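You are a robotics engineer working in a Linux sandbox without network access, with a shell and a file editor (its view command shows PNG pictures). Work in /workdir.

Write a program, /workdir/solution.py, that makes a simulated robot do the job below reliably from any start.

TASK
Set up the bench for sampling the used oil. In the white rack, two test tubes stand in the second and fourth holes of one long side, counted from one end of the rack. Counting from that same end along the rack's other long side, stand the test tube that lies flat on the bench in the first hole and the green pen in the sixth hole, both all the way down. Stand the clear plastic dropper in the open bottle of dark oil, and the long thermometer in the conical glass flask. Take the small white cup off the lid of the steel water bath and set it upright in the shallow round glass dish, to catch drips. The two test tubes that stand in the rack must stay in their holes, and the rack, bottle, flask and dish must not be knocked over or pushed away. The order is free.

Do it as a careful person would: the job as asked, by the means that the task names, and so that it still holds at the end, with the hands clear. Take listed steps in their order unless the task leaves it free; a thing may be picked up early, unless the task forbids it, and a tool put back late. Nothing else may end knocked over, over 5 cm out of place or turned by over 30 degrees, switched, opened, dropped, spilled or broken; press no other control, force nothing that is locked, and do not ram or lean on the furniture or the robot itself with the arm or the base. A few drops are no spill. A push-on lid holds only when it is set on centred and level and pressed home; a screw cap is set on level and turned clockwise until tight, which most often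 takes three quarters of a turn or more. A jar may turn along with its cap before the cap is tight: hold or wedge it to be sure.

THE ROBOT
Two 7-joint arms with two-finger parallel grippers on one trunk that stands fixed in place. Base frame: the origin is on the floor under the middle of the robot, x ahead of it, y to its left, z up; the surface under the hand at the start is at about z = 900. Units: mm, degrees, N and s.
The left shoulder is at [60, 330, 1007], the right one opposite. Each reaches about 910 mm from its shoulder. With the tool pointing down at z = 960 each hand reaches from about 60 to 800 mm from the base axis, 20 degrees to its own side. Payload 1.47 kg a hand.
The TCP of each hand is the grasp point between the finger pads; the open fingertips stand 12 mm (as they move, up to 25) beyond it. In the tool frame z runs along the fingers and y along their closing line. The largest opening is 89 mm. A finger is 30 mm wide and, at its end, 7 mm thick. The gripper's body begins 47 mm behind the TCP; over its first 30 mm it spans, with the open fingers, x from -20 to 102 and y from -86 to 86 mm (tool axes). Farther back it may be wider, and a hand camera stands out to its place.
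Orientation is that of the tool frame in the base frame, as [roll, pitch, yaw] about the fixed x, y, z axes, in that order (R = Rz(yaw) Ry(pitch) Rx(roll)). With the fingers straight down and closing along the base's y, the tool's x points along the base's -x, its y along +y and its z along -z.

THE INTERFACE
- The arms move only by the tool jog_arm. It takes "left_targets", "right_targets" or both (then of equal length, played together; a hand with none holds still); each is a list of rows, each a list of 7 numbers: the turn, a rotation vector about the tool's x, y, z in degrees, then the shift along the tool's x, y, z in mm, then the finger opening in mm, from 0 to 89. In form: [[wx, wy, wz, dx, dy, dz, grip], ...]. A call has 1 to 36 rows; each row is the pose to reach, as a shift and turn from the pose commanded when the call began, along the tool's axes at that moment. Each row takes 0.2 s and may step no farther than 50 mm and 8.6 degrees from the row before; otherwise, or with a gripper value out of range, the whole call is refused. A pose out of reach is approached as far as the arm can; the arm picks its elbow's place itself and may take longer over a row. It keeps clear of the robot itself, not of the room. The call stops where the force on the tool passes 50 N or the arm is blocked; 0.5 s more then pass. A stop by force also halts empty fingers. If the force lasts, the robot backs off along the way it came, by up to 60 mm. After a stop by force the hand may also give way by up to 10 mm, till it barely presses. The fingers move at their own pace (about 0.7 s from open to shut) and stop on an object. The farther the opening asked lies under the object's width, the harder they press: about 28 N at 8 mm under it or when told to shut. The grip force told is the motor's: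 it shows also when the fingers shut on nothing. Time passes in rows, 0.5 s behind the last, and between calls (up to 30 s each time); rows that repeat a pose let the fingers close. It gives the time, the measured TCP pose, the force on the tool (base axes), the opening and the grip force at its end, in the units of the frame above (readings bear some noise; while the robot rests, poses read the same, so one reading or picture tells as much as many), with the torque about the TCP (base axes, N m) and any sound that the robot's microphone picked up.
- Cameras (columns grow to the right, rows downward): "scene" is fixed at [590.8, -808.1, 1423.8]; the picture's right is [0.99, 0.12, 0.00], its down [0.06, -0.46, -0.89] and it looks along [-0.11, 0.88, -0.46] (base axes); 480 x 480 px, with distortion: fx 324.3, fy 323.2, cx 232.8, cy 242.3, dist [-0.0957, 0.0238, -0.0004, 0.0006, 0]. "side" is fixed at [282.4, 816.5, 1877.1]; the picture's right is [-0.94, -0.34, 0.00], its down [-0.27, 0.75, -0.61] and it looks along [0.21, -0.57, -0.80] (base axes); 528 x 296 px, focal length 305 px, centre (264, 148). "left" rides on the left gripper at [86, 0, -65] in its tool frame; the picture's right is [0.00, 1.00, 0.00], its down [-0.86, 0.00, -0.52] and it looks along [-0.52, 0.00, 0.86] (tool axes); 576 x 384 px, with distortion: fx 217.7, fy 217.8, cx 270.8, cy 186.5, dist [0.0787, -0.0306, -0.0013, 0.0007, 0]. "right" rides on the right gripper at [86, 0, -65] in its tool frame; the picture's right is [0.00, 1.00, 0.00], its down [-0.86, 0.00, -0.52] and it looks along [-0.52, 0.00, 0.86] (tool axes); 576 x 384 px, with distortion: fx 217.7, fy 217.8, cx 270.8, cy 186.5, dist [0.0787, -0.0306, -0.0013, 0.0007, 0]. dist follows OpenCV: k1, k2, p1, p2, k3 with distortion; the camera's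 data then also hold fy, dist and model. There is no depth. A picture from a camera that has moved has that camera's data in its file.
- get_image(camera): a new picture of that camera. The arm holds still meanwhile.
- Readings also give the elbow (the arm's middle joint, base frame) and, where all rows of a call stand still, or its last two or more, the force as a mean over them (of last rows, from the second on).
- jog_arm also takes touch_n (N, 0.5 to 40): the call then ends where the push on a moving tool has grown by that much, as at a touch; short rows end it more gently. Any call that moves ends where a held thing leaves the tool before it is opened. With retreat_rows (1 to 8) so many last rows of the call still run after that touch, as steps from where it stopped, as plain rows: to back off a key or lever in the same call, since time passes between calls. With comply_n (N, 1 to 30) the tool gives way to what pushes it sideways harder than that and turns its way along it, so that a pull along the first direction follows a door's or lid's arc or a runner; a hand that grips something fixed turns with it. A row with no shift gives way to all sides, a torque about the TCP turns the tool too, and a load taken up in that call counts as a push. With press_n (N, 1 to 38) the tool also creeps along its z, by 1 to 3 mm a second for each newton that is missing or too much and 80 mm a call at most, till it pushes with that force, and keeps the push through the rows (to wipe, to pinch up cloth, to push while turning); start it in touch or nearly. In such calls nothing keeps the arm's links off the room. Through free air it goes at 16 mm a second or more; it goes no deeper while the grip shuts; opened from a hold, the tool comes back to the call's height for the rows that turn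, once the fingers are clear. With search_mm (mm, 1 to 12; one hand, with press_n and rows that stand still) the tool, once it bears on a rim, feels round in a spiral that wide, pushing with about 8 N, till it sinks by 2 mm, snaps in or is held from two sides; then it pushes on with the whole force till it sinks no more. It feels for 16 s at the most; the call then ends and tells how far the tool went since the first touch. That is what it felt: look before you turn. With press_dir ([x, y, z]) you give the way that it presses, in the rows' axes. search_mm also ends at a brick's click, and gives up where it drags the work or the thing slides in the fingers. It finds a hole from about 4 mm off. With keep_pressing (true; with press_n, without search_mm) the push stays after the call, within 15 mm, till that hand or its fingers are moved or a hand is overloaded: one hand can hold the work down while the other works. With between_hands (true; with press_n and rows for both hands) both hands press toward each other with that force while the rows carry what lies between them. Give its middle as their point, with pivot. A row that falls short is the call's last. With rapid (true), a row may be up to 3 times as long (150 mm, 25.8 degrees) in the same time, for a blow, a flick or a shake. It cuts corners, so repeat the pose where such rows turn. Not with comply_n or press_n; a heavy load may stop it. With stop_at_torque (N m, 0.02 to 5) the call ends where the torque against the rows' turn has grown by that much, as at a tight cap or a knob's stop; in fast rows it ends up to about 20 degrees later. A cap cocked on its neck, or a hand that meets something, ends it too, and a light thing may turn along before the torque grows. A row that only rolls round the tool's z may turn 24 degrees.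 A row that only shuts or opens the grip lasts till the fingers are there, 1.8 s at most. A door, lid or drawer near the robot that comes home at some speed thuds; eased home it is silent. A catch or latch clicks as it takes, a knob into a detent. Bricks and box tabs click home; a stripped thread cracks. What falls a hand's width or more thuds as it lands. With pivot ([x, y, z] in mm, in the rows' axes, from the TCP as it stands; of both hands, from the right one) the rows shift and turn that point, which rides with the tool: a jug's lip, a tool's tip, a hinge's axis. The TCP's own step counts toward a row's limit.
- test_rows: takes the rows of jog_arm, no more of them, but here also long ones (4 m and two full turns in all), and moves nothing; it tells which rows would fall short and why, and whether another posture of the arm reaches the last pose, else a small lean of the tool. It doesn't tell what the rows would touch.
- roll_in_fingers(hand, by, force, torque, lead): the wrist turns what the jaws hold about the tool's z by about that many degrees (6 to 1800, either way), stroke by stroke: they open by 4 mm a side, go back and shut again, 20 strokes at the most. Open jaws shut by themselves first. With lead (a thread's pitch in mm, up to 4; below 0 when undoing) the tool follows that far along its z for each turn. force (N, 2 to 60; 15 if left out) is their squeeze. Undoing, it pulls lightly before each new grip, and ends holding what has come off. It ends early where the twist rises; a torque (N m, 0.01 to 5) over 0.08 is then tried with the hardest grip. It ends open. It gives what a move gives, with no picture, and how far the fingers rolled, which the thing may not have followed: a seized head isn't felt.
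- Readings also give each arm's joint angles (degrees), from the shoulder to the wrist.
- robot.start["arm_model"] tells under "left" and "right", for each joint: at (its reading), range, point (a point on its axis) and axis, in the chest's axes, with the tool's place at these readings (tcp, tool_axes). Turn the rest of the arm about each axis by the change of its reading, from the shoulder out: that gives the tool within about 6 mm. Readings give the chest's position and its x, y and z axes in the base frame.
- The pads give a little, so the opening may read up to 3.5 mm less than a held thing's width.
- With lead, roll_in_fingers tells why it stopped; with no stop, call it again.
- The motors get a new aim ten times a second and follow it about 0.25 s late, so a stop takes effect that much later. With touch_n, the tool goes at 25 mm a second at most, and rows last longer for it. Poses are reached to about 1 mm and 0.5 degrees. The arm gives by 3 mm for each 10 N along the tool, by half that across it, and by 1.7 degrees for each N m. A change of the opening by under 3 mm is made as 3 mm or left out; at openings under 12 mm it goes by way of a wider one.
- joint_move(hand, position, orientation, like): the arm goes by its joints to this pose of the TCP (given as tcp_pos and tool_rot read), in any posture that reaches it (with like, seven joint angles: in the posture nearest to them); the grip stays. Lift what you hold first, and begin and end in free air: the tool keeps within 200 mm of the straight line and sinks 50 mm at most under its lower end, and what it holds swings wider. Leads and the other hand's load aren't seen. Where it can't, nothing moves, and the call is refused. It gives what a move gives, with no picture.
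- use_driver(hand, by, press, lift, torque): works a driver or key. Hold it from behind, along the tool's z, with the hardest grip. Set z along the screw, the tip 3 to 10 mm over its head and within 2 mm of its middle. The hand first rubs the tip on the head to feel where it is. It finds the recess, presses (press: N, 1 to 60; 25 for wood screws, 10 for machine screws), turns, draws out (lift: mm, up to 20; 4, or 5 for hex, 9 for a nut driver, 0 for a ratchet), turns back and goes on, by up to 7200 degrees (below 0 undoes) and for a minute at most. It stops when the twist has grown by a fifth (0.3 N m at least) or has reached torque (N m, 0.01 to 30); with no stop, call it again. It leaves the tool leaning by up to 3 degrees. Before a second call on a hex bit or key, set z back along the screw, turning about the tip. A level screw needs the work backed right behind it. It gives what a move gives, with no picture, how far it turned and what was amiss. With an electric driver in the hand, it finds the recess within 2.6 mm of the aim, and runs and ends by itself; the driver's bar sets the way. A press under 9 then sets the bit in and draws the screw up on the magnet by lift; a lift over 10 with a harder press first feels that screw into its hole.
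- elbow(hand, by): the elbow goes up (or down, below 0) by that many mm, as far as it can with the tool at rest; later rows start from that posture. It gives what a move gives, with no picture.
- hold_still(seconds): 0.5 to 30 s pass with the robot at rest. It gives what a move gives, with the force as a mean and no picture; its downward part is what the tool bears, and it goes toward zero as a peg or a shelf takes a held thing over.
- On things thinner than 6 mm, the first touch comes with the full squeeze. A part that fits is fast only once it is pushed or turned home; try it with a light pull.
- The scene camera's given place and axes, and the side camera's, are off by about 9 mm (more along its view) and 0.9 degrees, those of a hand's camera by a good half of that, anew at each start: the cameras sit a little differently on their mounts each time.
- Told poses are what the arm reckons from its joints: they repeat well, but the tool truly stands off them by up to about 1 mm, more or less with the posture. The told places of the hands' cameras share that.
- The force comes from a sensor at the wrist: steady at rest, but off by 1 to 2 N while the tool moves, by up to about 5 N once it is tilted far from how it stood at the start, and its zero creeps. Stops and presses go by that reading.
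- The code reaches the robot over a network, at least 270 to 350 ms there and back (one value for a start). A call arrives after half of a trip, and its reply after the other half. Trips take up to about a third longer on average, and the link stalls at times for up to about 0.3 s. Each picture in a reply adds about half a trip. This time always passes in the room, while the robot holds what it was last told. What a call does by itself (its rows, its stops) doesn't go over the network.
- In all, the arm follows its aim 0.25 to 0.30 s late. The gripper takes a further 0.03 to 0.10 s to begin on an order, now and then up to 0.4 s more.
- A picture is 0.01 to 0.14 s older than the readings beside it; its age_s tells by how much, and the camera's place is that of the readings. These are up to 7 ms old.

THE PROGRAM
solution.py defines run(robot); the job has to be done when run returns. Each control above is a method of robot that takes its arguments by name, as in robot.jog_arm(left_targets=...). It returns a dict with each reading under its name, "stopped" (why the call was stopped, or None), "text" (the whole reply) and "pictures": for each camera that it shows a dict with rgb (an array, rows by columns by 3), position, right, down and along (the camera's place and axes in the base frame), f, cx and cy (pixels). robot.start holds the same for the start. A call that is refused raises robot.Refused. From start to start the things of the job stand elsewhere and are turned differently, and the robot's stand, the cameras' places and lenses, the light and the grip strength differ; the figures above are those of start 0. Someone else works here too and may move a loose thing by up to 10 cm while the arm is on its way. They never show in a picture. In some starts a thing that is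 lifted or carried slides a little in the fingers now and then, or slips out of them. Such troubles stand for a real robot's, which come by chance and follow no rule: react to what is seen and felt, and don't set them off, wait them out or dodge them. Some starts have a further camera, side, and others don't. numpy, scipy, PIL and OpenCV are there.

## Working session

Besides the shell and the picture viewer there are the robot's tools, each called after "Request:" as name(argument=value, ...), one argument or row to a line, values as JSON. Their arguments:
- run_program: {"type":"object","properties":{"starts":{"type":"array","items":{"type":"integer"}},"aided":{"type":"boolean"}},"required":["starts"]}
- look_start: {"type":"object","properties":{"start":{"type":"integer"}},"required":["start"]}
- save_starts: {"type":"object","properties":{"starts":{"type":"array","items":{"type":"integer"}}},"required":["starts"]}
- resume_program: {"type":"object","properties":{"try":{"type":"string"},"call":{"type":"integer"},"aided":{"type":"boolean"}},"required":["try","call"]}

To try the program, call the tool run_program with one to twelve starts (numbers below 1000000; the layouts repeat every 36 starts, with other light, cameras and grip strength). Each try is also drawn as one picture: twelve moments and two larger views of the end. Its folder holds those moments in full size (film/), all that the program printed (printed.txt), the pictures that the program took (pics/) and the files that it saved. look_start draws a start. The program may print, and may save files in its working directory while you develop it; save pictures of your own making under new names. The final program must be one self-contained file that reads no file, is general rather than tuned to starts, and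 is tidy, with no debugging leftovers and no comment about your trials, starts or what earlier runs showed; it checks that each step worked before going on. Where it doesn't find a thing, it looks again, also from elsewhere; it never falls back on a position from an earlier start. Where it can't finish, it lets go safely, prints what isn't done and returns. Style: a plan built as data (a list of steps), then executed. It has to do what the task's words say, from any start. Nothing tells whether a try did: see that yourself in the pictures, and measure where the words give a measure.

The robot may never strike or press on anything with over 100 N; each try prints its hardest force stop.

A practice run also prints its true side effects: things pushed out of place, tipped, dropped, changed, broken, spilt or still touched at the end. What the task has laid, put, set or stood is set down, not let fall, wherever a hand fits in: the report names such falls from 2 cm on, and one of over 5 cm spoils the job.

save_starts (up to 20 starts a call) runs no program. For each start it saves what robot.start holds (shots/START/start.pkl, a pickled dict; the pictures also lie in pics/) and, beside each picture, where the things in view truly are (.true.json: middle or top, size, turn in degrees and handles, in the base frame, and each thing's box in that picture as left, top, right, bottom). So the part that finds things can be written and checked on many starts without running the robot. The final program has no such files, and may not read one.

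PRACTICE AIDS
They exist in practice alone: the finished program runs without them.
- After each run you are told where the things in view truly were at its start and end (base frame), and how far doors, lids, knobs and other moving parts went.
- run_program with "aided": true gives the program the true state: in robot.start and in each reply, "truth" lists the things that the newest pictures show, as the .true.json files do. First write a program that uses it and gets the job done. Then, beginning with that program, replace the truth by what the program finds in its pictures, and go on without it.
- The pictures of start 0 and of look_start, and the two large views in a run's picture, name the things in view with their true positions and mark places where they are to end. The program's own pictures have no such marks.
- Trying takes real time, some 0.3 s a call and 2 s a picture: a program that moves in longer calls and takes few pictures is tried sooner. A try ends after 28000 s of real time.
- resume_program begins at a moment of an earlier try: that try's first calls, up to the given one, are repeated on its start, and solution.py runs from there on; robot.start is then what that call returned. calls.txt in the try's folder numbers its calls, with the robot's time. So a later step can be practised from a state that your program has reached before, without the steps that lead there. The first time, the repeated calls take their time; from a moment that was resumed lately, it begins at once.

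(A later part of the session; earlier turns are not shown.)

```bash
cd /workdir; cat parts/p3_view*; cat parts/p5_things*
```

```text
# ---------------------------------------------------------------- pictures

BENCH_Z = 900.0


class Mount:
    """Where a hand camera sits in the tool frame; it starts as told and is refined on the fingers and the rack."""

    def __init__(self, told):
        self.told, self.change = told, np.zeros(6)
        self.fingers, self.sightings = None, []

    def matrix(self, change=None):
        change = self.change if change is None else change
        return self.told @ pose(Rotation.from_rotvec(change[3:], degrees=True).as_matrix(), change[:3])


def picture_pose(picture):
    axes = np.stack([picture['right'], picture['down'], picture['along']], 1)
    return pose(Rotation.from_matrix(axes).as_matrix(), picture['position'])


class View:
    """A picture with its camera; that of a hand is placed by the tool's pose and the mount."""

    def __init__(self, picture, hand=None, tool=None, mount=None, opening=89.0, load=None):
        self.rgb = np.asarray(picture['rgb'])
        self.hand, self.tool, self.mount, self.opening, self.load = hand, tool, mount, opening, load
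        self.told = picture_pose(picture)
        self.focal = np.array([picture['f'], picture.get('fy', picture['f'])])
        self.centre = np.array([picture['cx'], picture['cy']])
        self.dist = np.array(picture.get('dist', np.zeros(5)), float)
        self.layers = {}

    @property
    def camera(self):
        return self.told if self.hand is None else self.tool @ self.mount.matrix()

    @property
    def eye(self):
        return self.camera[:3, 3]

    def project(self, points, camera=None):
        """Pixels of points (..., 3); far outside the picture for what lies behind or beside the camera."""
        camera = self.camera if camera is None else camera
        p = (points - camera[:3, 3]) @ camera[:3, :3]
        depth = np.maximum(p[..., 2], 1e-3)
        x, y = p[..., 0] / depth, p[..., 1] / depth
        r2 = np.minimum(x * x + y * y, 2.8)
        k1, k2, p1, p2, k3 = self.dist
        scale = 1 + r2 * (k1 + r2 * (k2 + r2 * k3))
        u = x * scale + 2 * p1 * x * y + p2 * (r2 + 2 * x * x)
        v = y * scale + 2 * p2 * x * y + p1 * (r2 + 2 * y * y)
        pixels = np.stack([u, v], -1) * self.focal + self.centre
        pixels[(r2 >= 2.8) | (p[..., 2] < 1)] = -1000.0
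        return pixels

    def rays(self, pixels):
        """Directions in the camera's frame, with a depth of one."""
        lens = np.array([[self.focal[0], 0, self.centre[0]], [0, self.focal[1], self.centre[1]], [0, 0, 1]])
        flat = cv2.undistortPoints(np.asarray(pixels, float).reshape(-1, 1, 2), lens, self.dist)[:, 0]
        return np.c_[flat, np.ones(len(flat))]

    def layer(self, name):
        if name not in self.layers:
            self.layers[name] = getattr(self, 'make_' + name)()
        return self.layers[name]

    def make_colour(self):
        return np.log(self.rgb.astype(np.float32) + 12)

    def make_light(self):
        return np.log(self.layer('grey') + 12)

    def make_slope(self):
        return np.dstack(slopes(blur(self.layer('light'), 1.2))[::-1])

    def make_green(self):
        return self.layer('colour') @ np.float32([-0.5, 1, -0.5])

    def make_warm(self):
        return self.layer('colour') @ np.float32([1, 0, -1])

    def make_grey(self):
        return self.rgb.astype(np.float32) @ np.float32([0.3, 0.5, 0.2])

    def make_burnt(self):
        """One where the picture is burnt out to white, with nothing dark close by."""
        dimmest = cv2.blur(self.rgb.min(2), (3, 3))
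        return np.float32((cv2.medianBlur(dimmest, 21) > 251) & (cv2.erode(dimmest, np.ones((19, 19))) > 215))

    def make_clear(self):
        """One where the picture shows the room; zero on the hand's own gripper, where burnt out, and at the border."""
        clear = np.zeros(self.rgb.shape[:2], np.uint8)
        clear[2:-2, 2:-2] = 1 - self.layer('burnt')[2:-2, 2:-2]
        if self.hand is not None:
            half, tip = self.opening / 2, fingertip(self.opening)
            boxes = [((-25, -55, -150), (25, 55, -45))]
            for side in (-1, 1):
                boxes += [((-16, side * (half - 1), tip + 1), (16, side * (half + 8), tip - 60)),
                          ((-16, side * half, tip - 12), (16, side * (half + 16), tip - 60)),
                          ((-18, side * (half + 2), tip - 42), (18, side * (half + 30), -60)),
                          ((-10, side * (half + 10), -32), (10, side * (63 + 0.55 * half), -60))]
            if self.load is not None:
                boxes += [(bead[:3] - bead[3], bead[:3] + bead[3]) for bead in self.load]
            slack = 1.0
            for a, b in boxes:
                low, high = np.minimum(a, b) - slack, np.maximum(a, b) + slack
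                solid = np.stack(np.meshgrid(*np.linspace(low, high, 7).T), -1).reshape(-1, 3)
                pixels = self.project(solid, self.mount.matrix())
                pixels = pixels[pixels[:, 0] > -900]
                if len(pixels) > 2:
                    cv2.fillConvexPoly(clear, cv2.convexHull(pixels.astype(np.int32)), 0)
        return clear.astype(np.float32)

    def read(self, name, pixels):
        """A layer's values at pixels (..., 2)."""
        shape = pixels.shape[:-1]
        flat = pixels.reshape(-1, 2).astype(np.float32)
        padded = np.zeros((-(-len(flat) // 1024) * 1024, 2), np.float32)
        padded[:len(flat)] = flat
        border = cv2.BORDER_CONSTANT if name == 'clear' else cv2.BORDER_REPLICATE
        values = cv2.remap(self.layer(name), padded.reshape(-1, 1024, 2), None, cv2.INTER_LINEAR, borderMode=border)
        return values.reshape(-1, *values.shape[2:])[:len(flat)].reshape(shape + values.shape[2:])

    def sees(self, points):
        return self.read('clear', self.project(np.asarray(points, float))) > 0.99

    def is_dazzled(self, point):
        return self.read('burnt', self.project(point + 30 * circle(8)[0])).mean() > 0.4

    def grain(self, points):
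        """How many mm a pixel spans at these points."""
        return np.linalg.norm(points - self.eye, axis=-1) / self.focal[0]

    def worth(self, points, coarsest):
        """From one where level details show sharply, to zero where a pixel spans the coarsest mm."""
        steep = (self.eye[2] - points[..., 2]) / np.linalg.norm(points - self.eye, axis=-1)
        span = self.grain(points) / np.sqrt(np.maximum(steep, 0.01))
        return np.float32(np.clip((1 - span / coarsest) / 0.55, 0, 1))

    def screened(self, points, screens):
        """Which of the points are hidden by one of these solids."""
        rise = np.maximum(self.eye[2] - points[..., 2:], 1.0)
        hidden = np.zeros(points.shape[:-1], bool)
        for height in (3, 25, 50, 75, 105, 135, 170, 220, 280) if screens else ():
            on_ray = points + (self.eye - points) * np.minimum(height / rise, 0.9)
            for solid in screens:
                hidden |= solid.distance(on_ray) < 3
        return hidden


class Patch:
    """A level grid of points, onto which pictures are laid."""

    def __init__(self, centre, size, step, yaw=0.0):
        self.step = step
        self.axes = np.array([heading(yaw), heading(yaw + 90.0)])
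        self.shape = tuple(int(n) for n in np.ceil(np.broadcast_to(size, 2) / step))
        self.origin = np.array(centre, float) - (np.array(self.shape) - 1) / 2 * step @ self.axes
        self.points = self.at(np.stack(np.indices(self.shape), -1))

    def at(self, index):
        return self.origin + np.asarray(index, float) * self.step @ self.axes

    def lay(self, view, name, screens=()):
        """The layer as it falls on the grid, and where the view covers the grid."""
        pixels = view.project(self.points)
        cover = view.read('clear', pixels) > 0.99
        skip = max(1, int(8 / self.step))
        hidden = view.screened(self.points[::skip, ::skip], screens)
        cover &= ~hidden.repeat(skip, 0).repeat(skip, 1)[:self.shape[0], :self.shape[1]]
        return view.read(name, pixels), cover.astype(np.float32)

    def ahead(self, image, offset):
        """For each place, the image's value at this offset from it."""
        di, dj = self.axes @ offset / self.step
        return cv2.warpAffine(image, np.array([[1, 0, -dj], [0, 1, -di]]), image.shape[::-1])

    def mean_along(self, image, span):
        """For each place, the image's mean over a line of this span with its middle there."""
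        image = (self.ahead(image, span / 4) + self.ahead(image, -span / 4)) / 2
        return image if np.linalg.norm(span) < 3.5 * self.step else self.mean_along(image, span / 2)

    def highest(self, image, border):
        """Where the image is highest, leaving out a border of that many mm, and its value there."""
        n = max(int(border / self.step), 1)
        inner = image[n:-n, n:-n]
        i, j = np.add(np.unravel_index(inner.argmax(), inner.shape), n)
        index = i - 1 + summit(image[i - 1:i + 2, j])[0], j - 1 + summit(image[i, j - 1:j + 2])[0]
        return self.at(index), float(image[i, j])


def blur(image, sigma):
    return cv2.GaussianBlur(image, (0, 0), sigma)


def correlate(image, kernel):
    return cv2.filter2D(image, -1, np.float32(kernel), borderType=cv2.BORDER_CONSTANT)


def slopes(image):
    return cv2.Sobel(image, -1, 0, 1, scale=0.125), cv2.Sobel(image, -1, 1, 0, scale=0.125)


def summit(values):
    """Place of the maximum along the last axis, between samples, and its height."""
    i = np.clip(values.argmax(-1), 1, values.shape[-1] - 2)[..., None]
    a, b, c = (np.take_along_axis(values, i + k, -1)[..., 0] for k in (-1, 0, 1))
    return i[..., 0] + np.clip(0.5 * (a - c) / np.minimum(a - 2 * b + c, -1e-9), -1, 1), b


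def onto_level(rays, camera, z):
    """Where rays of a camera meet the level z."""
    d = rays @ camera[:3, :3].T
    return camera[:3, 3] + d * ((z - camera[2, 3]) / d[:, 2])[:, None]


class Trace:
    """Edges (bright toward the outward side) or dark lines, looked for across a curve as a view shows it."""

    def __init__(self, view, points, tangents, outward, reach, kind, camera=None, layer='grey', sigma=0.8):
        self.view = view
        start = view.project(points, camera)
        along = unit(view.project(points + 0.2 * tangents, camera) - start)
        self.normal = along[:, ::-1] * [1, -1]
        self.normal *= np.sign(((view.project(points + 0.2 * outward, camera) - start) * self.normal).sum(1))[:, None]
        steps = np.arange(-reach - 3.0, reach + 3.01, 0.5)
        line = start[:, None] + steps[:, None] * self.normal[:, None]
        profile = np.mean([view.read(layer, line + k * along[:, None]) for k in (-1, 0, 1)], 0)
        response = ndimage.gaussian_filter1d(profile, 2 * sigma, axis=1, order=1 if kind == 'edge' else 2)
        where, self.strength = summit(response[:, 6:-6] * (1 - 0.4 * (steps[6:-6] / reach) ** 2))
        self.pixels = start + (0.5 * where - reach)[:, None] * self.normal
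        self.seen = view.read('clear', self.pixels) > 0.99

    def misses(self, points, camera=None):
        """By how many pixels the curve lies outward of what was found."""
        return ((self.view.project(points, camera) - self.pixels) * self.normal).sum(1)


def circle(count):
    """Outward and tangent directions round a level circle."""
    angles = np.arange(count) * 360.0 / count
    return heading(angles), heading(angles + 90)
# ---------------------------------------------------------------- the furniture and the things

# The fixed furniture, in the bench's frame (x away from its front edge, y to the left), which find_bench gives.
BENCH_EDGE = 319.0
BATH = ((455, 297, 900), (920, 720, 1187))
FURNITURE_BOXES = {
    'bench': [((BENCH_EDGE - 9, -760, 780), (1300, 1600, 900))],
    'bath': [BATH],
    'centrifuge': [((575, -690, 900), (900, -395, 1082))],
    'others': [((690, 330, 1187), (890, 510, 1370)),
               ((900, -800, 1430), (1300, 1600, 1520)), ((1100, -800, 900), (1300, 1600, 1450)),
               ((310, 770, 900), (570, 945, 1005)), ((630, 775, 900), (900, 960, 1700)),
               ((310, 1080, 900), (1200, 1600, 1700))],
}
FURNITURE_RODS = (  # the lid's handle, the apparatus beside the bath, and the bath's leads
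    ((547, 653, 1187), (547, 652, 1214), 5), ((547, 652, 1214), (547, 641, 1223), 5),
    ((547, 641, 1223), (547, 502, 1223), 5), ((547, 502, 1223), (547, 498, 1187), 6),
    ((556, 752, 1288), (600, 754, 1288), 16), ((604, 754, 1280), (608, 754, 1560), 17),
    ((604, 760, 1275), (625, 830, 1160), 22), ((603, 758, 1102), (680, 840, 1110), 12),
    ((608, 754, 1410), (600, 1200, 1480), 25),
    ((705, 453, 1307), (655, 361, 1302), 14), ((655, 361, 1302), (700, 340, 1187), 16),
    ((740, 330, 1310), (860, 190, 1050), 25), ((860, 190, 1050), (960, 100, 1050), 25),
    ((960, 100, 1050), (1060, 20, 1250), 25),
)
LID_Z = 1187.0
HANDLE_X = 547.0
HANDLE_GATE = (522.0, 629.0)  # the stretch of y where the fingers pass between the handle's posts


def on_lid(point):
    return point[2] > LID_Z - 20


def furniture(bench):
    """The furniture's solids by name, for the bench's frame."""
    solids = {name: [Box(bench, *box) for box in boxes] for name, boxes in FURNITURE_BOXES.items()}
    solids['others'] += [Capsule(*apply(bench, [a, b]), radius) for a, b, radius in FURNITURE_RODS]
    return solids


@dataclass(frozen=True)
class RodKind:
    length: float
    radius: float       # where it is gripped
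    height: float       # of its axis, as it lies
    grips: tuple        # places to grip, measured from the end that goes down; the best first
    pitches: tuple      # how far the hand may lean toward the upper end as it grips
    back: float         # how far the hand draws back after letting go


RODS = {
    'test tube': RodKind(150.0, 8.0, 8.2, (122, 110), (0, 15, 30, -12, 45, 58), 45.0),
    'pen': RodKind(142.0, 6.0, 5.0, (114, 104), (0, 12, 25, -10, 45, 58), 45.0),
    'dropper': RodKind(155.0, 6.5, 6.5, (137,), (0, 12, 25, -10, 45), 55.0),
    'thermometer': RodKind(300.0, 5.5, 5.4, (195, 175, 220, 255), (0, 6, 12, -10, 24), 100.0),
}


@dataclass(frozen=True)
class VesselKind:
    rim_z: float
    rim_radius: float
    floor_z: float
    outline: tuple      # (radius, top) of the columns that hold it


VESSELS = {
    'bottle': VesselKind(1033.0, 15.0, 903.5, ((32, 1010), (19, 1033))),
    'flask': VesselKind(1045.0, 17.0, 903.5, ((43, 940), (34, 975), (24, 1005), (19, 1045))),
    'dish': VesselKind(914.0, 43.5, 904.5, ((44, 914),)),
}
TALL_VESSELS = ('bottle', 'flask')
CUP_HEIGHT, CUP_RADIUS = 21.0, 15.0
TUBE_TOP = 1054.0
RACK_FLOOR = 904.0

GOAL_HOLE = {'test tube': 1, 'pen': 6}
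MOUTH_STEP = {'rack': 6.0, 'bottle': 9.0, 'flask': 9.0}  # about the play that a rod has in each mouth
SEARCH_ORDER = ('pen', 'thermometer', 'dropper', 'test tube')  # the plainest first


@dataclass
class Rod:
    """A rod's place: the end that goes down, and the direction from there to the other end."""
    foot: np.ndarray
    axis: np.ndarray

    def at(self, distance):
        return self.foot + np.multiply.outer(distance, self.axis)

    def moved(self, frame):
        return Rod(apply(frame, self.foot), frame[:3, :3] @ self.axis)

    def reversed(self, length):
        return Rod(self.at(length), -self.axis)

    def turned(self, grip, degrees):
        """A held rod, turned about the fingers' closing line where it is gripped."""
        axis = turn([0, 1, 0], degrees) @ self.axis
        return Rod(self.at(grip) - grip * axis, axis)


def rod_spheres(name, rod):
    return beads(rod.foot, rod.at(RODS[name].length), RODS[name].radius + 3, spacing=1.5)


@dataclass
class Rack:
    """The rack's frame at the level of its holes, and which of them hold the standing tubes."""
    frame: np.ndarray
    side: int

    def hole(self, number, with_tubes):
        return apply(self.frame, [30.0 * (number - 3.5), 16.0 * self.side * (1 if with_tubes else -1), 0])


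def middle_of(name, place):
    if name in RODS:
        return place.at(RODS[name].length / 2)
    return place.frame[:3, 3] if name == 'rack' else place


class Bench:
    """What is known of the bench and of where the things on it are."""

    def __init__(self, frame):
        self.reframe(frame)
        self.places = {}            # where each thing is
        self.stood = {}             # what has been put into what
        self.lost = {}              # about where a thing that is missing was last
        self.found_again = set()    # things that a second search found where they were thought to be
        self.unseen = [self.tall_things()]

    def reframe(self, frame):
        self.frame, self.furniture = frame, furniture(frame)

    def local(self, points):
        return apply(np.linalg.inv(self.frame), points)

    def tall_things(self):
        """The room that standing things may take up while their places are not known."""
        return Box(self.frame, (BENCH_EDGE + 90, -480, 880), (1000, 300, TUBE_TOP))

    def mouth(self, name, into):
        """The middle of the opening that a thing goes into, and the level of the floor under it."""
        if into == 'rack':
            return self.places['rack'].hole(GOAL_HOLE[name], False), RACK_FLOOR
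        return np.r_[self.places[into][:2], VESSELS[into].rim_z], VESSELS[into].floor_z

    def solids(self, without=()):
        named = dict(self.furniture, unseen=self.unseen)
        for name, place in self.places.items():
            if name in RODS:
                named[name] = [Capsule(place.foot, place.at(RODS[name].length), RODS[name].radius + 1)]
            elif name in VESSELS:
                named[name] = [Column(place, radius, top) for radius, top in VESSELS[name].outline]
            elif name == 'cup':
                named[name] = [Capsule(place - 10 * UP, place - 9 * UP, CUP_RADIUS + 2)]
            else:
                half = np.array([*RACK_SIZE, 0]) / 2
                named[name] = [Box(place.frame, -half - 74 * UP, half + 2 * UP)]
                named['standing tubes'] = [Column(place.hole(k, True), 13.0, TUBE_TOP) for k in (2, 4)]
        for name, into in self.stood.items():
            if name in RODS and into in self.places:
                mouth, floor = self.mouth(name, into)
                top = floor + RODS[name].length
                named[name] = [Column(mouth, {'rack': 14.0, 'bottle': 22.0, 'flask': 80.0}[into], top + 2)]
        return [solid for name, solids in named.items() if name not in without for solid in solids]

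    def screens(self, names):
        """What a camera cannot see through: the apparatus, and those of the named things that have been found."""
        known = (*self.furniture, *self.places, *self.stood, 'unseen', 'standing tubes')
        return self.furniture['bath'] + self.furniture['centrifuge'] + self.solids([n for n in known if n not in names])

    def screens_for(self, name):
        """What may hide a thing or be taken for it; for a rod, that includes the edge of the bench."""
        edge = [Box(self.frame, (-900, -1500, 890), (BENCH_EDGE + 1, 1500, 912))] if name in RODS else []
        alike = {'flask'} if name == 'test tube' else set()
        return edge + self.screens({'rack', 'bottle', 'dish', 'pen', 'thermometer', 'dropper', *alike} - {name})
```

```bash
cd /workdir; cat parts/p83_rods*; cat parts/p6_ways*
```

```text
# ---------------------------------------------------------------- finding rods

@dataclass(frozen=True)
class Stroke:
    """A line in a rod's look: a 'band' on its axis, its two 'sides', a 'ring' round it, or a 'cap' over an end."""
    shape: str
    span: tuple         # from and to, in mm from the foot
    radius: float
    beside: float       # how far to each side of the line the ground is sampled
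    layer: str
    contrast: float     # by how much the line is typically lower than that, in this layer
    weight: float       # below 0: the line must not be there
    wide: bool = False  # whether it serves to look for the rod over a wide area
    shaded: tuple = ()  # strokes that show in its stead where the bench lies in shade


LOOKS = {
    'test tube': (Stroke('sides', (12, 143), 7.3, 3.0, 'light', 0.03, 3, True,
                         shaded=(Stroke('band', (12, 143), 5.0, 10.5, 'light', -0.035, 3),)),
                  Stroke('band', (12, 143), 2.0, 7.6, 'light', -0.035, 3, True),
                  Stroke('ring', (149.0, 149.0), 8.0, 3.5, 'light', 0.09, 4),
                  Stroke('ring', (149.0, 149.0), 20.0, 3.5, 'light', 0.09, -4),
                  Stroke('cap', (9, 2), 7.0, 3.0, 'light', 0.04, 0.7),
                  Stroke('ring', (1.0, 1.0), 8.0, 3.5, 'light', 0.12, -2),
                  Stroke('band', (-18, -4), 2.0, 7.6, 'light', -0.035, -1),
                  Stroke('band', (156, 170), 2.0, 7.6, 'light', -0.035, -1)),
    'dropper': (Stroke('band', (30, 148), 1.0, 10.0, 'green', -0.016, 4, True),
                Stroke('band', (6, 32), 0.5, 5.0, 'light', 0.04, 1),
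                Stroke('band', (45, 105), 2.8, 7.0, 'light', 0.04, 1.5),
                Stroke('sides', (117, 145), 5.3, 3.5, 'light', 0.04, 2),
                Stroke('cap', (148, 154), 5.0, 3.5, 'light', 0.05, 1),
                Stroke('band', (-18, -3), 0.5, 5.0, 'light', 0.05, -0.7),
                Stroke('band', (160, 176), 1.0, 10.0, 'green', -0.016, -1)),
    'pen': (Stroke('band', (55, 130), 2.0, 9.0, 'green', -0.25, 3, True),
            Stroke('band', (21, 51), 2.5, 8.0, 'light', 0.9, 2),
            Stroke('band', (22, 48), 1.0, 9.0, 'green', -0.2, -1),
            Stroke('band', (-4, 14), 0.0, 9.0, 'light', 0.9, -1),
            Stroke('band', (138, 152), 0.0, 9.0, 'green', -0.25, -1)),
    'thermometer': (Stroke('band', (110, 268), 1.5, 10.0, 'green', -0.014, 3, True),
                    Stroke('sides', (25, 268), 4.5, 3.0, 'light', 0.06, 2, True),
                    Stroke('band', (4, 14), 1.0, 8.0, 'green', 0.15, 2.5),
                    Stroke('band', (275, 284), 3.0, 11.0, 'warm', -0.3, 3.5)),
}
PIECE = 5  # so many neighbouring points of a stroke are averaged against the picture's grain


@lru_cache(maxsize=None)
def probes(stroke):
    """A stroke's points: how far along the rod, and offsets and directions as (across, toward the eye, lengthwise).

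    The first half of them lie on one side of the rod, the second half on the other."""
    start, end = stroke.span
    along_rod = np.full(PIECE, start)
    if stroke.shape == 'ring':
        angles = np.linspace(-64.0, 64.0, PIECE)
        outward, tangents = heading(angles), heading(angles + 90)
    elif stroke.shape == 'cap':
        angles = np.linspace(20.0, 84.0, PIECE)
        outward, tangents = (heading(a)[:, [0, 2, 1]] * [1, 1, np.sign(end - start)] for a in (angles, angles + 90))
    else:
        along_rod = np.linspace(start, end, PIECE * (1 + int((end - start) / 24)))
        outward, tangents = heading(0.0 * along_rod), np.tile(UP, (len(along_rod), 1))
    return np.tile(along_rod, 2), *(np.concatenate([v, v * [-1, 1, 1]]) for v in (stroke.radius * outward, tangents))


def stroke_likeness(view, stroke, feet, axes, hidden):
    """For rod poses (n, 3): how much the view shows this stroke there, and how much of it the view covers."""
    along_rod, offsets, tangents = probes(stroke)
    points = feet[:, None] + along_rod[:, None] * axes[:, None]
    sight = unit(view.eye - points)
    across = unit(np.cross(axes[:, None], sight))
    lengthwise = np.cross(sight, across) if stroke.shape == 'cap' else axes[:, None]
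    basis = (across, np.cross(across, axes[:, None]), lengthwise)
    middle = points + sum(offsets[:, k, None] * basis[k] for k in range(3))
    aside = stroke.beside * unit(np.cross(sum(tangents[:, k, None] * basis[k] for k in range(3)), sight))
    ground = points if stroke.shape == 'band' else middle
    pixels = view.project(np.stack([middle, ground + aside, ground - aside]))
    seen = (view.read('clear', pixels) > 0.99).all(0) & (True if hidden is None else ~hidden(points))
    pieces = (len(feet), 2, -1, PIECE)
    values = (view.read(stroke.layer, pixels) * seen).reshape(3, *pieces).mean(-1)
    share = seen.reshape(pieces).mean(-1)
    halves = (np.maximum(ridge(*values / (share + 1e-6), stroke.contrast), -0.5) * share).mean(2)
    return 0.5 * (halves.min(1) + halves.mean(1)), seen.mean(1)


def likeness(view, strokes, feet, axes, hidden=None):
    """For rod poses (n, 3): how much the view shows these strokes there, and how much of them it covers."""
    total = cover = 0.0
    for stroke in strokes:
        value, seen = stroke_likeness(view, stroke, feet, axes, hidden)
        for other in stroke.shaded:
            value = np.maximum(value, stroke_likeness(view, other, feet, axes, hidden)[0])
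        total = total + stroke.weight * (value if stroke.weight > 0 else np.maximum(value, 0))
        cover = cover + max(stroke.weight, 0) * seen
    whole = sum(max(stroke.weight, 0) for stroke in strokes)
    return total / whole, cover / whole


def fit_lying(view, name, rod, screens, rough=False):
    """Refines a lying rod's place, known to a few mm or only roughly: the rod, its likeness and its cover."""
    half = RODS[name].length / 2
    middle, direction = rod.at(half), bearing(rod.axis)
    marks = np.arange(-3 * half - 20, 3 * half + 20, 4.0)
    screened = view.screened(rod.at(half + marks), screens)

    def hidden(points):
        return np.interp((points - rod.at(half)) @ rod.axis, marks, screened) > 0.5

    look, body = LOOKS[name], [stroke for stroke in LOOKS[name] if stroke.wide]
    sliding, fine, tilt = np.arange(-0.7 * half, 0.7 * half, 1.5), np.arange(-1.0, 1.1, 0.5), 75 / half
    if rough:
        stages = [(body, [0], np.arange(-6.0, 6.1, 1.5), tilt * np.arange(-4.5, 4.6, 1.5)),
                  (body, sliding[::4], [0], [0]), (body, [0], 2 * fine, 2 * tilt * fine),
                  (look, sliding, [0], [0]), (look, 2 * fine, 2 * fine, [0])]
    else:
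        stages = [(look, np.arange(-12.0, 12.1), np.arange(-5.0, 5.1), 3 * tilt * fine)]
    stages += [(look, [0], fine, 1.2 * tilt * fine), (look, fine, fine, [0])]
    for strokes, *steps in stages:
        ahead, aside, turned = np.array(list(product(*steps)), float).T
        middles = middle + ahead[:, None] * heading(direction) + aside[:, None] * heading(direction + 90)
        axes = heading(direction + turned)
        score, cover = likeness(view, strokes, middles - half * axes, axes, hidden)
        change = np.abs(ahead) + np.abs(aside) + np.abs(turned)
        best = np.argmax(score / (cover + 0.3) - (2e-4 if rough else 2e-3) * change)
        middle, direction = middles[best], direction + turned[best]
    return lying(name, middle, direction), float(score[best]), float(cover[best])


def weigh_rod(views, name, rod, screens):
    """What the best views make of a rod that may lie either way round: the rod, its score and its lead."""
    points = rod.at(np.linspace(0, RODS[name].length, 9))
    worths = [view.worth(points, 4.0).mean() * (view.sees(points) & ~view.screened(points, screens)).mean() ** 2
              for view in views]
    order = [k for k in np.argsort(worths)[::-1][:5] if worths[k] > max(0.5 * max(worths), 0.1)]
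    readings = [(0.0, rod)]
    for way in (rod, rod.reversed(RODS[name].length)) if order else ():
        fits = [fit_lying(views[k], name, way, screens, True) for k in order]
        weights = [worths[k] ** 2 for k in order]
        score = np.dot(weights, [fit[1] for fit in fits]) / (np.dot(weights, [fit[2] for fit in fits]) + 0.1)
        readings.append((float(score), fits[np.argmax([w * fit[1] for w, fit in zip(weights, fits)])][0]))
    readings.sort(key=lambda reading: -reading[0])
    return readings[0][1], readings[0][0], readings[0][0] - readings[min(1, len(order))][0]


def line_maps(patch, view, strokes, directions, screens, allowed):
    """For each direction, how much each place looks like a piece of the rod; and how much the view counts there."""
    cover = patch.lay(view, 'light', screens)[1] * allowed
    worth = np.float32(cv2.erode(cover, np.ones((5, 5))) * view.worth(patch.points, 3.6))
    maps = np.zeros((len(directions), *patch.shape), np.float32)
    x, y, width, height = cv2.boundingRect(np.uint8(worth > 0.2))
    window = np.s_[y:y + height, x:x + width]
    for stroke in strokes if min(width, height) > 10 else ():
        image = patch.lay(view, stroke.layer)[0][window]
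        image = blur(image, 0.7) if stroke.shape == 'band' else image
        for k, direction in enumerate(directions):
            smooth, aside = patch.mean_along(image, 24.0 * heading(direction)), heading(direction + 90)
            line = np.maximum(ridge(smooth, patch.ahead(smooth, stroke.beside * aside),
                                    patch.ahead(smooth, -stroke.beside * aside), 0.6 * stroke.contrast), -0.1)
            if stroke.shape == 'sides':
                line = cv2.dilate(line, cv2.getStructuringElement(cv2.MORPH_CROSS, (3, 3)))
                line = np.minimum(patch.ahead(line, stroke.radius * aside), patch.ahead(line, -stroke.radius * aside))
            maps[k][window] += line * worth[window] / len(strokes)
    for k, direction in enumerate(directions if min(width, height) > 10 else ()):
        maps[k][window] = cv2.dilate(patch.mean_along(maps[k][window], 60.0 * heading(direction)), np.ones((3, 3)))
    return maps, worth


def search_rod(views, name, centre, size, yaw, screens, allowed):
    """The likeliest lying rod within a patch about the centre: the rod, its score, and the lead of that way round."""
    kind, strokes = RODS[name], [stroke for stroke in LOOKS[name] if stroke.wide]
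    patch = Patch(np.r_[centre[:2], BENCH_Z + kind.height], size, 2.0, yaw)
    directions, free = np.arange(0.0, 180.0, 5.0), np.float32(allowed(patch.points))
    total, weight = np.zeros((len(directions), *patch.shape), np.float32), 0.15
    for view in views:
        maps, worth = line_maps(patch, view, strokes, directions, screens, free)
        total += maps * worth
        weight = weight + worth ** 2
    length = strokes[0].span[1] - strokes[0].span[0]
    score = np.array([patch.mean_along(m / weight, (length - 40) * heading(d)) for m, d in zip(total, directions)])
    best, found = score.max(0) * free, []
    for _ in range(4):
        i, j = np.unravel_index(best.argmax(), best.shape)
        rod = lying(name, patch.at((i, j)), directions[score[:, i, j].argmax()])
        best[Capsule(rod.foot, rod.at(kind.length), 16.0).distance(patch.points) < 0] = -1
        rod, value, lead = weigh_rod(views, name, rod, screens)
        room_for_it = min(allowed(rod.at(np.linspace(0, kind.length, 12))).mean() / 0.7, 1.0)
        found.append((rod, value * room_for_it, lead))
    return max(found, key=lambda f: f[1])


def standing_likeness(view, name, into, mouth, floor):
    """How much the view shows the rod standing in this mouth, whichever way it leans."""
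    play = {'rack': (4.0, 5.0), 'bottle': (9.0, 24.0), 'flask': (10.0, 34.0)}[into]  # at the mouth and at the floor
    ways = np.concatenate([share * circle(count)[0] for share, count in ((0, 1), (0.35, 10), (0.7, 20), (1.0, 32))])
    shifts = np.array([[x, y, 0] for x in (-2.5, 0, 2.5) for y in (-2.5, 0, 2.5)])
    feet = (np.r_[mouth[:2], floor] - play[1] * ways + shifts[:, None]).reshape(-1, 3)
    axes = np.tile(unit(sum(play) * ways + (mouth[2] - floor) * UP), (len(shifts), 1))
    score, cover = likeness(view, LOOKS[name], feet, axes, lambda points: points[..., 2] < mouth[2] + 2)
    return float((score / (cover + 0.1)).max())
# ---------------------------------------------------------------- ways for the hand: (cost, corners, details)

TIP = fingertip(20.0)
FINGER_HALF_WIDTH = 15.0
TIP_ROOM = 0.2
RIM_ROOM = 3.0  # fingers that open inside a mouth would take the vessel along
HOVERS = ((0, 165, 0), (2, 165, 45), (3, 120, 0), (5, 120, 60), (8, 165, 110))  # cost, height, way toward the shoulder
CARRY_Z = 1082.0  # the lowest part of a carried thing stays above this, over all that stands on the bench


def clear_ways(ways, solids, opening, least, ample=25.0, load=None):
    """The ways on which the hand keeps clear of the solids, with a tight pass added to their cost."""
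    spheres = hand_spheres(opening) if load is None else np.concatenate([hand_spheres(opening), load])
    kept = []
    for cost, corners, *rest in ways:
        if gap(placed(np.array(corners), spheres), solids).min() > least:
            room = gap(placed(np.array(along(corners, 12.0)), spheres), solids).min()
            if room > least:
                kept.append((cost + 0.8 * max(ample - room, 0.0), corners, *rest))
    return kept


@dataclass(frozen=True)
class Grasp:
    """How a lying rod is taken: where, leaning how far toward its upper end and to its side, and the camera's side."""
    grip: float
    pitch: float = 0.0
    camera_at_foot: bool = False
    roll: float = 0.0

    def opening(self, name):
        return 2 * RODS[name].radius + (12.0 if self.roll else 20.0)

    def tool(self, rod, opening):
        """The pose at which the fingers, at this opening, stand astride the rod just clear of the bench."""
        flat = unit(rod.axis * [1, 1, 0])
        c, s = np.cos(np.radians(self.pitch)), np.sin(np.radians(self.pitch))
        z, x = -c * UP - s * flat, c * flat - s * UP
        rotation = turn(flat, self.roll) @ tool_axes(-x if self.camera_at_foot else x, z)
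        down = turn(flat, self.roll) @ -UP
        tips = rod.at(self.grip)
        lowest = tips[2] - abs(rotation[2, 0]) * FINGER_HALF_WIDTH - abs(rotation[2, 1]) * (opening / 2 + 6)
        return pose(rotation, tips + down * (BENCH_Z + TIP_ROOM - lowest) / down[2] - TIP * rotation[:, 2])

    def held(self, name, rod):
        """The rod in the tool frame, once gripped."""
        return rod.moved(np.linalg.inv(self.tool(rod, 2 * RODS[name].radius + 4)))


def lying(name, middle, direction):
    kind, axis = RODS[name], heading(float(direction))
    return Rod(np.r_[middle[:2], BENCH_Z + kind.height] - axis * kind.length / 2, axis)


def standing_grasps(name):
    """Grasps from which a rod can be stood up, with their costs, the cheapest first."""
    kind = RODS[name]
    per_mm, per_degree = 1 / 6, 0.9 if name == 'thermometer' else 0.25  # the pads' corners hold a long rod badly
    grasps = [(per_mm * abs(grip - kind.grips[0]) + per_degree * abs(pitch) + (pitch < 0) * 3,
               Grasp(grip, pitch, pitch > 35)) for grip in kind.grips for pitch in kind.pitches]
    if name == 'thermometer':
        grasps += [(cost + 2, Grasp(grasp.grip, 0, True)) for cost, grasp in grasps if not grasp.pitch and cost > 4]
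    return sorted(grasps, key=lambda g: g[0])


def shifting_grasps(name):
    """Grasps that serve to lay a rod down elsewhere."""
    kind = RODS[name]
    parts = (0.85, 0.72, 0.5, 0.35, 0.95) if name == 'dropper' else (0.5, 0.3, 0.7, 0.16, 0.84, 0.07, 0.93)
    pitches = (0, 18, -18, 40, -40, 58, -58)
    rolls = {'test tube': (0, 10, -10), 'pen': (0, 6, -6), 'dropper': (0, 7, -7), 'thermometer': (0, 6, -6)}[name]
    grasps = [(3.0 * k ** 0.5 + abs(pitch) / 4 + abs(roll), Grasp(part * kind.length, pitch, side, roll))
              for k, part in enumerate(parts) for pitch in pitches for roll in rolls for side in (False, True)]
    return sorted(grasps, key=lambda g: g[0])


def release_opening(name):
    return 2 * RODS[name].radius + (30.0 if name == 'thermometer' else 11.0)


def grasp_ways(bench, hand, name, rod, grasp):
    """Ways down to a lying rod."""
    opening = grasp.opening(name)
    tool = grasp.tool(rod, opening)
    solids = bench.solids((name, 'bench'))
    if (gap(placed(tool[None], BODY_SPHERES), bench.furniture['bench']) < 8
            or gap(placed(tool[None], hand_spheres(opening)), solids) < 3):
        return []
    inward = unit((SHOULDER[hand] - tool[:3, 3]) * [1, 1, 0])
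    low = shifted(tool, 30 * UP)
    ways = [(cost, [shifted(tool, rise * UP + pull * inward), low, tool], grasp) for cost, rise, pull in HOVERS]
    load = rod_spheres(name, grasp.held(name, rod))
    least = min(gap(rod_spheres(name, rod), solids) - 2, 0.0)  # it may be lying against something
    ways = [way for way in ways if gap(placed(np.array(along(way[1][:2])), load), solids).min() > least]
    return clear_ways(ways, solids, opening, 3.0, 15.0)


def free_spots(bench, name):
    """Places to lay a rod down, well on the bench and clear of all else, with their costs, the cheapest first."""
    kind, solids = RODS[name], bench.solids((name, 'bench'))
    now, yaw = bench.places.get(name), bearing(bench.frame[:3, 0])
    spots = [lying(name, apply(bench.frame, [x, y, 0]), yaw + direction)
             for x, y, direction in product(range(360, 661, 50), range(-420, 421, 60), range(0, 360, 30))]
    lines = np.array([spot.at(np.linspace(0, kind.length, 9)) for spot in spots])
    room = gap(np.concatenate([lines, np.full(lines.shape[:2] + (1,), kind.radius)], 2), solids)
    inland = bench.local(lines)[..., 0].min(1) - BENCH_EDGE
    cost = 0.1 * np.maximum(70 - room, 0) + 0.15 * np.maximum(90 - inland, 0)
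    if now is not None:
        cost += np.linalg.norm(lines[:, 4] - now.at(kind.length / 2), axis=1) / 70
    return [(cost[i], spots[i]) for i in np.argsort(cost) if room[i] > 22 and inland[i] > 35]


def upright(held, azimuth, lean=0.0):
    """The tool's rotation that stands a held rod up, the fingers toward the azimuth, and the rod's direction."""
    ahead = heading(float(azimuth))
    axis = UP * np.cos(np.radians(lean)) - ahead * np.sin(np.radians(lean))
    ahead = unit(ahead - axis * (ahead @ axis))
    fingers = unit(UP - held.axis * held.axis[2])
    return tool_axes(axis, ahead) @ tool_axes(held.axis, fingers).T, axis


def insertion(bench, name, into, held, azimuth, lean):
    """The tool's poses above the mouth, as far down as rod and rim allow, and drawn back.

    Also gives how far the rod is left to fall; below zero, how much lower the fingers could go."""
    mouth, floor = bench.mouth(name, into)
    rotation, axis = upright(held, azimuth, lean)
    neck = mouth - 15 * UP
    above, down = (pose(rotation, neck + axis * (z - neck[2]) / axis[2] - rotation @ held.foot)
                   for z in (CARRY_Z, floor))
    corners = apply(down, [[x, 0, TIP] for x in (-FINGER_HALF_WIDTH, FINGER_HALF_WIDTH)])
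    fall = mouth[2] + RIM_ROOM - corners[:, 2].min()
    down = shifted(down, max(fall, 0.0) * axis)
    away = unit(heading(float(azimuth)) * [1, 1, 0] + UP * min(rotation[2, 2], 0.0))
    return above, down, shifted(down, -RODS[name].back * away), fall


def insertion_ways(bench, hand, name, into, held):
    mouth = bench.mouth(name, into)[0]
    straight = bearing(mouth - SHOULDER[hand])
    ways = []
    for lean in (0.0, 10.0) if into == 'flask' else (0.0,):
        for off in (*range(-108, -40, 12), *range(-42, 43, 6), *range(48, 109, 12)):
            above, down, back, fall = insertion(bench, name, into, held, straight + off, lean)
            if fall < 12:
                corners = [above, down, back, shifted(back, 60 * UP)]
                ways.append((abs(off) / 25 + lean / 4 + max(fall, 0.0) / 2, corners, (straight + off, lean)))
    load, solids = rod_spheres(name, held), bench.solids((name,))
    ways = [way for way in ways if gap(placed(way[1][1][None], BODY_SPHERES), solids) > 4
            and gap(placed(way[1][0][None], load), solids) > 10]
    return clear_ways(ways, bench.solids((name, into)), release_opening(name), 1.0, 20.0)


CUP_OPENING = 44.0


@dataclass(frozen=True)
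class CupGrasp:
    """How the cup is taken."""
    tilt: float                             # how far the fingers lean
    from_edge: float = FINGER_HALF_WIDTH    # how far its lip lies from the pads' lower edge
    from_tip: float = 10.0                  # and from their tips
    drift: float = 0.0                      # how far the hand moves ahead for each mm that it rises

    @property
    def firm(self):
        return self.from_edge == FINGER_HALF_WIDTH

    def held(self):
        """The middle of the cup's rim, in the tool frame."""
        return np.array([self.from_edge - FINGER_HALF_WIDTH, 0.0, TIP - self.from_tip])

    def tool(self, rim, azimuth, height=0.0):
        """The pose with the pads at the cup's rim or that high above it, the fingers leaning toward the azimuth."""
        c, s, ahead = np.cos(np.radians(self.tilt)), np.sin(np.radians(self.tilt)), heading(float(azimuth))
        rotation = tool_axes(c * ahead + s * UP, s * ahead - c * UP)
        return pose(rotation, rim + height * (UP + self.drift * ahead) - rotation @ self.held())


# Grasps by the pads' corners serve where no firm one does: at the end of the reach, or close behind the lid's handle.
CUP_GRASPS = (
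    [CupGrasp(tilt) for tilt in (0, 15, 30, -15, 45, -30, 58)],
    [CupGrasp(tilt, 5.0, 7.0) for tilt in (20, 30, 38, 45, 52)]
    + [CupGrasp(tilt, 5.0, 3.0, -0.4) for tilt in (58, 62, 64, 66, 67, 68)],
    [CupGrasp(tilt, 0.0, 6.0, 0.25) for tilt in (15, 20, 25, 30, 35, 40, 46)],
)


def cup_ways(bench, rim, grasp):
    """Ways down to the cup's place."""
    ways, floor = [], ('bath',) if on_lid(rim) else ('bench', 'dish')
    cost = abs(grasp.tilt) / 8 + 8 * (grasp.tilt < 0) + 1.5 * max(grasp.tilt - 60, 0)
    for azimuth in range(0, 360, 15 if grasp.firm else 3):
        down, lifted = grasp.tool(rim, azimuth), grasp.tool(rim, azimuth, 48.0)
        away = shifted(lifted, max(CARRY_Z - rim[2] - 20, 20) * UP - 30 * down[:3, 2])
        ways.append((cost, [away, lifted, down], azimuth))
    ground, cup = bench.furniture[floor[0]], np.array([[*grasp.held(), CUP_RADIUS - 3]])
    ways = [way for way in ways if gap(placed(way[1][2][None], hand_spheres(CUP_OPENING)), ground) > 0]
    least = 3.0 if grasp.firm else -2.5 if grasp.tilt > 60 and on_lid(rim) else 1.0
    return clear_ways(ways, bench.solids(('cup', *floor)), CUP_OPENING, least, 15.0, cup)


def push_ways(bench, rim):
    """For a cup under the lid's handle, ways down before it; with each, the pose to which shut fingers can push it."""
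    x, y, _ = bench.local(rim)
    gate, ahead, ways = np.clip(y, *HANDLE_GATE), bench.frame[:3, 0], []
    if on_lid(rim) and abs(x - HANDLE_X) < 24 and abs(y - gate) < 24:
        for tilt, roll in product((50, 44), (-90, 90)):
            rotation = CupGrasp(tilt).tool(rim, bearing(ahead))[:3, :3] @ turn(UP, roll)
            start, end = (pose(rotation, apply(bench.frame, [tips, gate, LID_Z + 7.5]) - TIP * rotation[:, 2])
                          for tips in (min(x, HANDLE_X) - 30, HANDLE_X + 8))
            ways.append((50 - tilt, [shifted(start, 50 * UP - 20 * ahead), start], end))
    return clear_ways(ways, bench.solids(('cup', 'bath')), 0.0, 3.0, 15.0)


def view_pose(mount, target, distance, azimuth, lean, aside=0.0):
    """The tool's pose for a look at the target toward the azimuth, leaning that far from straight down.

    The target shows a little above the picture's middle, and so many degrees to the side of it."""
    sight = heading(float(azimuth)) * np.sin(np.radians(lean)) - UP * np.cos(np.radians(lean))
    right = heading(azimuth - 90.0)
    axes = np.stack([right, np.cross(sight, right), sight], 1) @ turn([1, 0, 0], -6.0) @ turn([0, 1, 0], aside)
    return pose(axes, target - distance * sight) @ np.linalg.inv(mount.matrix())


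def view_ways(bench, mount, hand, target, distance, opening=89.0, load=None, unlike=(), without=(), least_lean=0):
    """Poses for a look at the target, as steep and as near as may be, and not from where the eyes in unlike were."""
    solids = bench.solids()
    screens = bench.solids(without)
    straight = bearing(target - SHOULDER[hand])
    ways = []
    for farther, lean, off, aside in product((0, 50, 120), (0, 15, 30, 45, 58), range(-150, 181, 30),
                                             (0,) if load is None else (-22, 22)):
        tool = view_pose(mount, target, distance + farther, straight + off, lean, aside)
        eye = apply(tool, mount.matrix()[:3, 3])
        cost = farther / 9 + ((lean - least_lean) / 12) ** 2 + abs(off) / 45 + max(least_lean - lean, 0)
        cost += sum(max(0.0, 28 - 0.2 * np.linalg.norm(eye - other)) for other in unlike)
        ways.append((cost, [tool], eye))
    spheres = hand_spheres(opening) if load is None else np.concatenate([hand_spheres(opening), load])
    room = gap(placed(np.array([way[1][0] for way in ways]), spheres), solids)
    lines = np.linspace(target, [way[2] for way in ways], 14)[2:].swapaxes(0, 1)
    hidden = gap(np.concatenate([lines, np.full(lines.shape[:2] + (1,), 8.0)], 2), screens) < 0
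    return [(cost + 0.4 * max(45 - r, 0), *rest) for (cost, *rest), r, h in zip(ways, room, hidden) if r > 22 and not h]


def survey_points(bench):
    """Points all over the free bench, at the level of what lies there and at that of the rims."""
    points = apply(bench.frame, list(product(range(335, 990, 45), range(-540, 640, 45), (905, 1041))))
    room = gap(np.c_[points, np.zeros(len(points))][:, None], bench.screens(()))
    reach = np.min([np.linalg.norm(points - shoulder, axis=1) for shoulder in SHOULDER.values()], 0)
    behind = (bench.local(points)[:, :2] > [900, 300]).all(1)
    return points[(room > 25) & (reach < 950) & ~behind]


def coverage(view, points, screens):
    return view.worth(points, 3.0) * view.sees(points) * ~view.screened(points, screens)


def survey_ways(bench, view, points):
    """Poses from which a hand's camera, like that of this view, could look over the bench, with what each covers."""
    yaw, solids, screens = bearing(bench.frame[:3, 0]), bench.solids(), bench.screens(())
    tools = np.array([view_pose(view.mount, apply(bench.frame, [x, y, BENCH_Z]), distance, yaw + azimuth, lean)
                      for x, y in product(range(380, 981, 150), range(-380, 521, 150))
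                      for distance, lean in ((330, 0), (390, 0), (360, 25), (440, 25), (500, 45))
                      for azimuth in range(0, 360, 45)])
    reach = np.linalg.norm(tools[:, :3, 3] - 250 * tools[:, :3, 2] - SHOULDER[view.hand], axis=1)
    usable = (reach < 700) & (gap(placed(tools, hand_spheres(89.0)), solids) > 35)
    imagined = copy(view)
    ways = []
    for imagined.tool in tools[usable]:
        ways.append((imagined.tool, coverage(imagined, points, screens)))
    return ways
```

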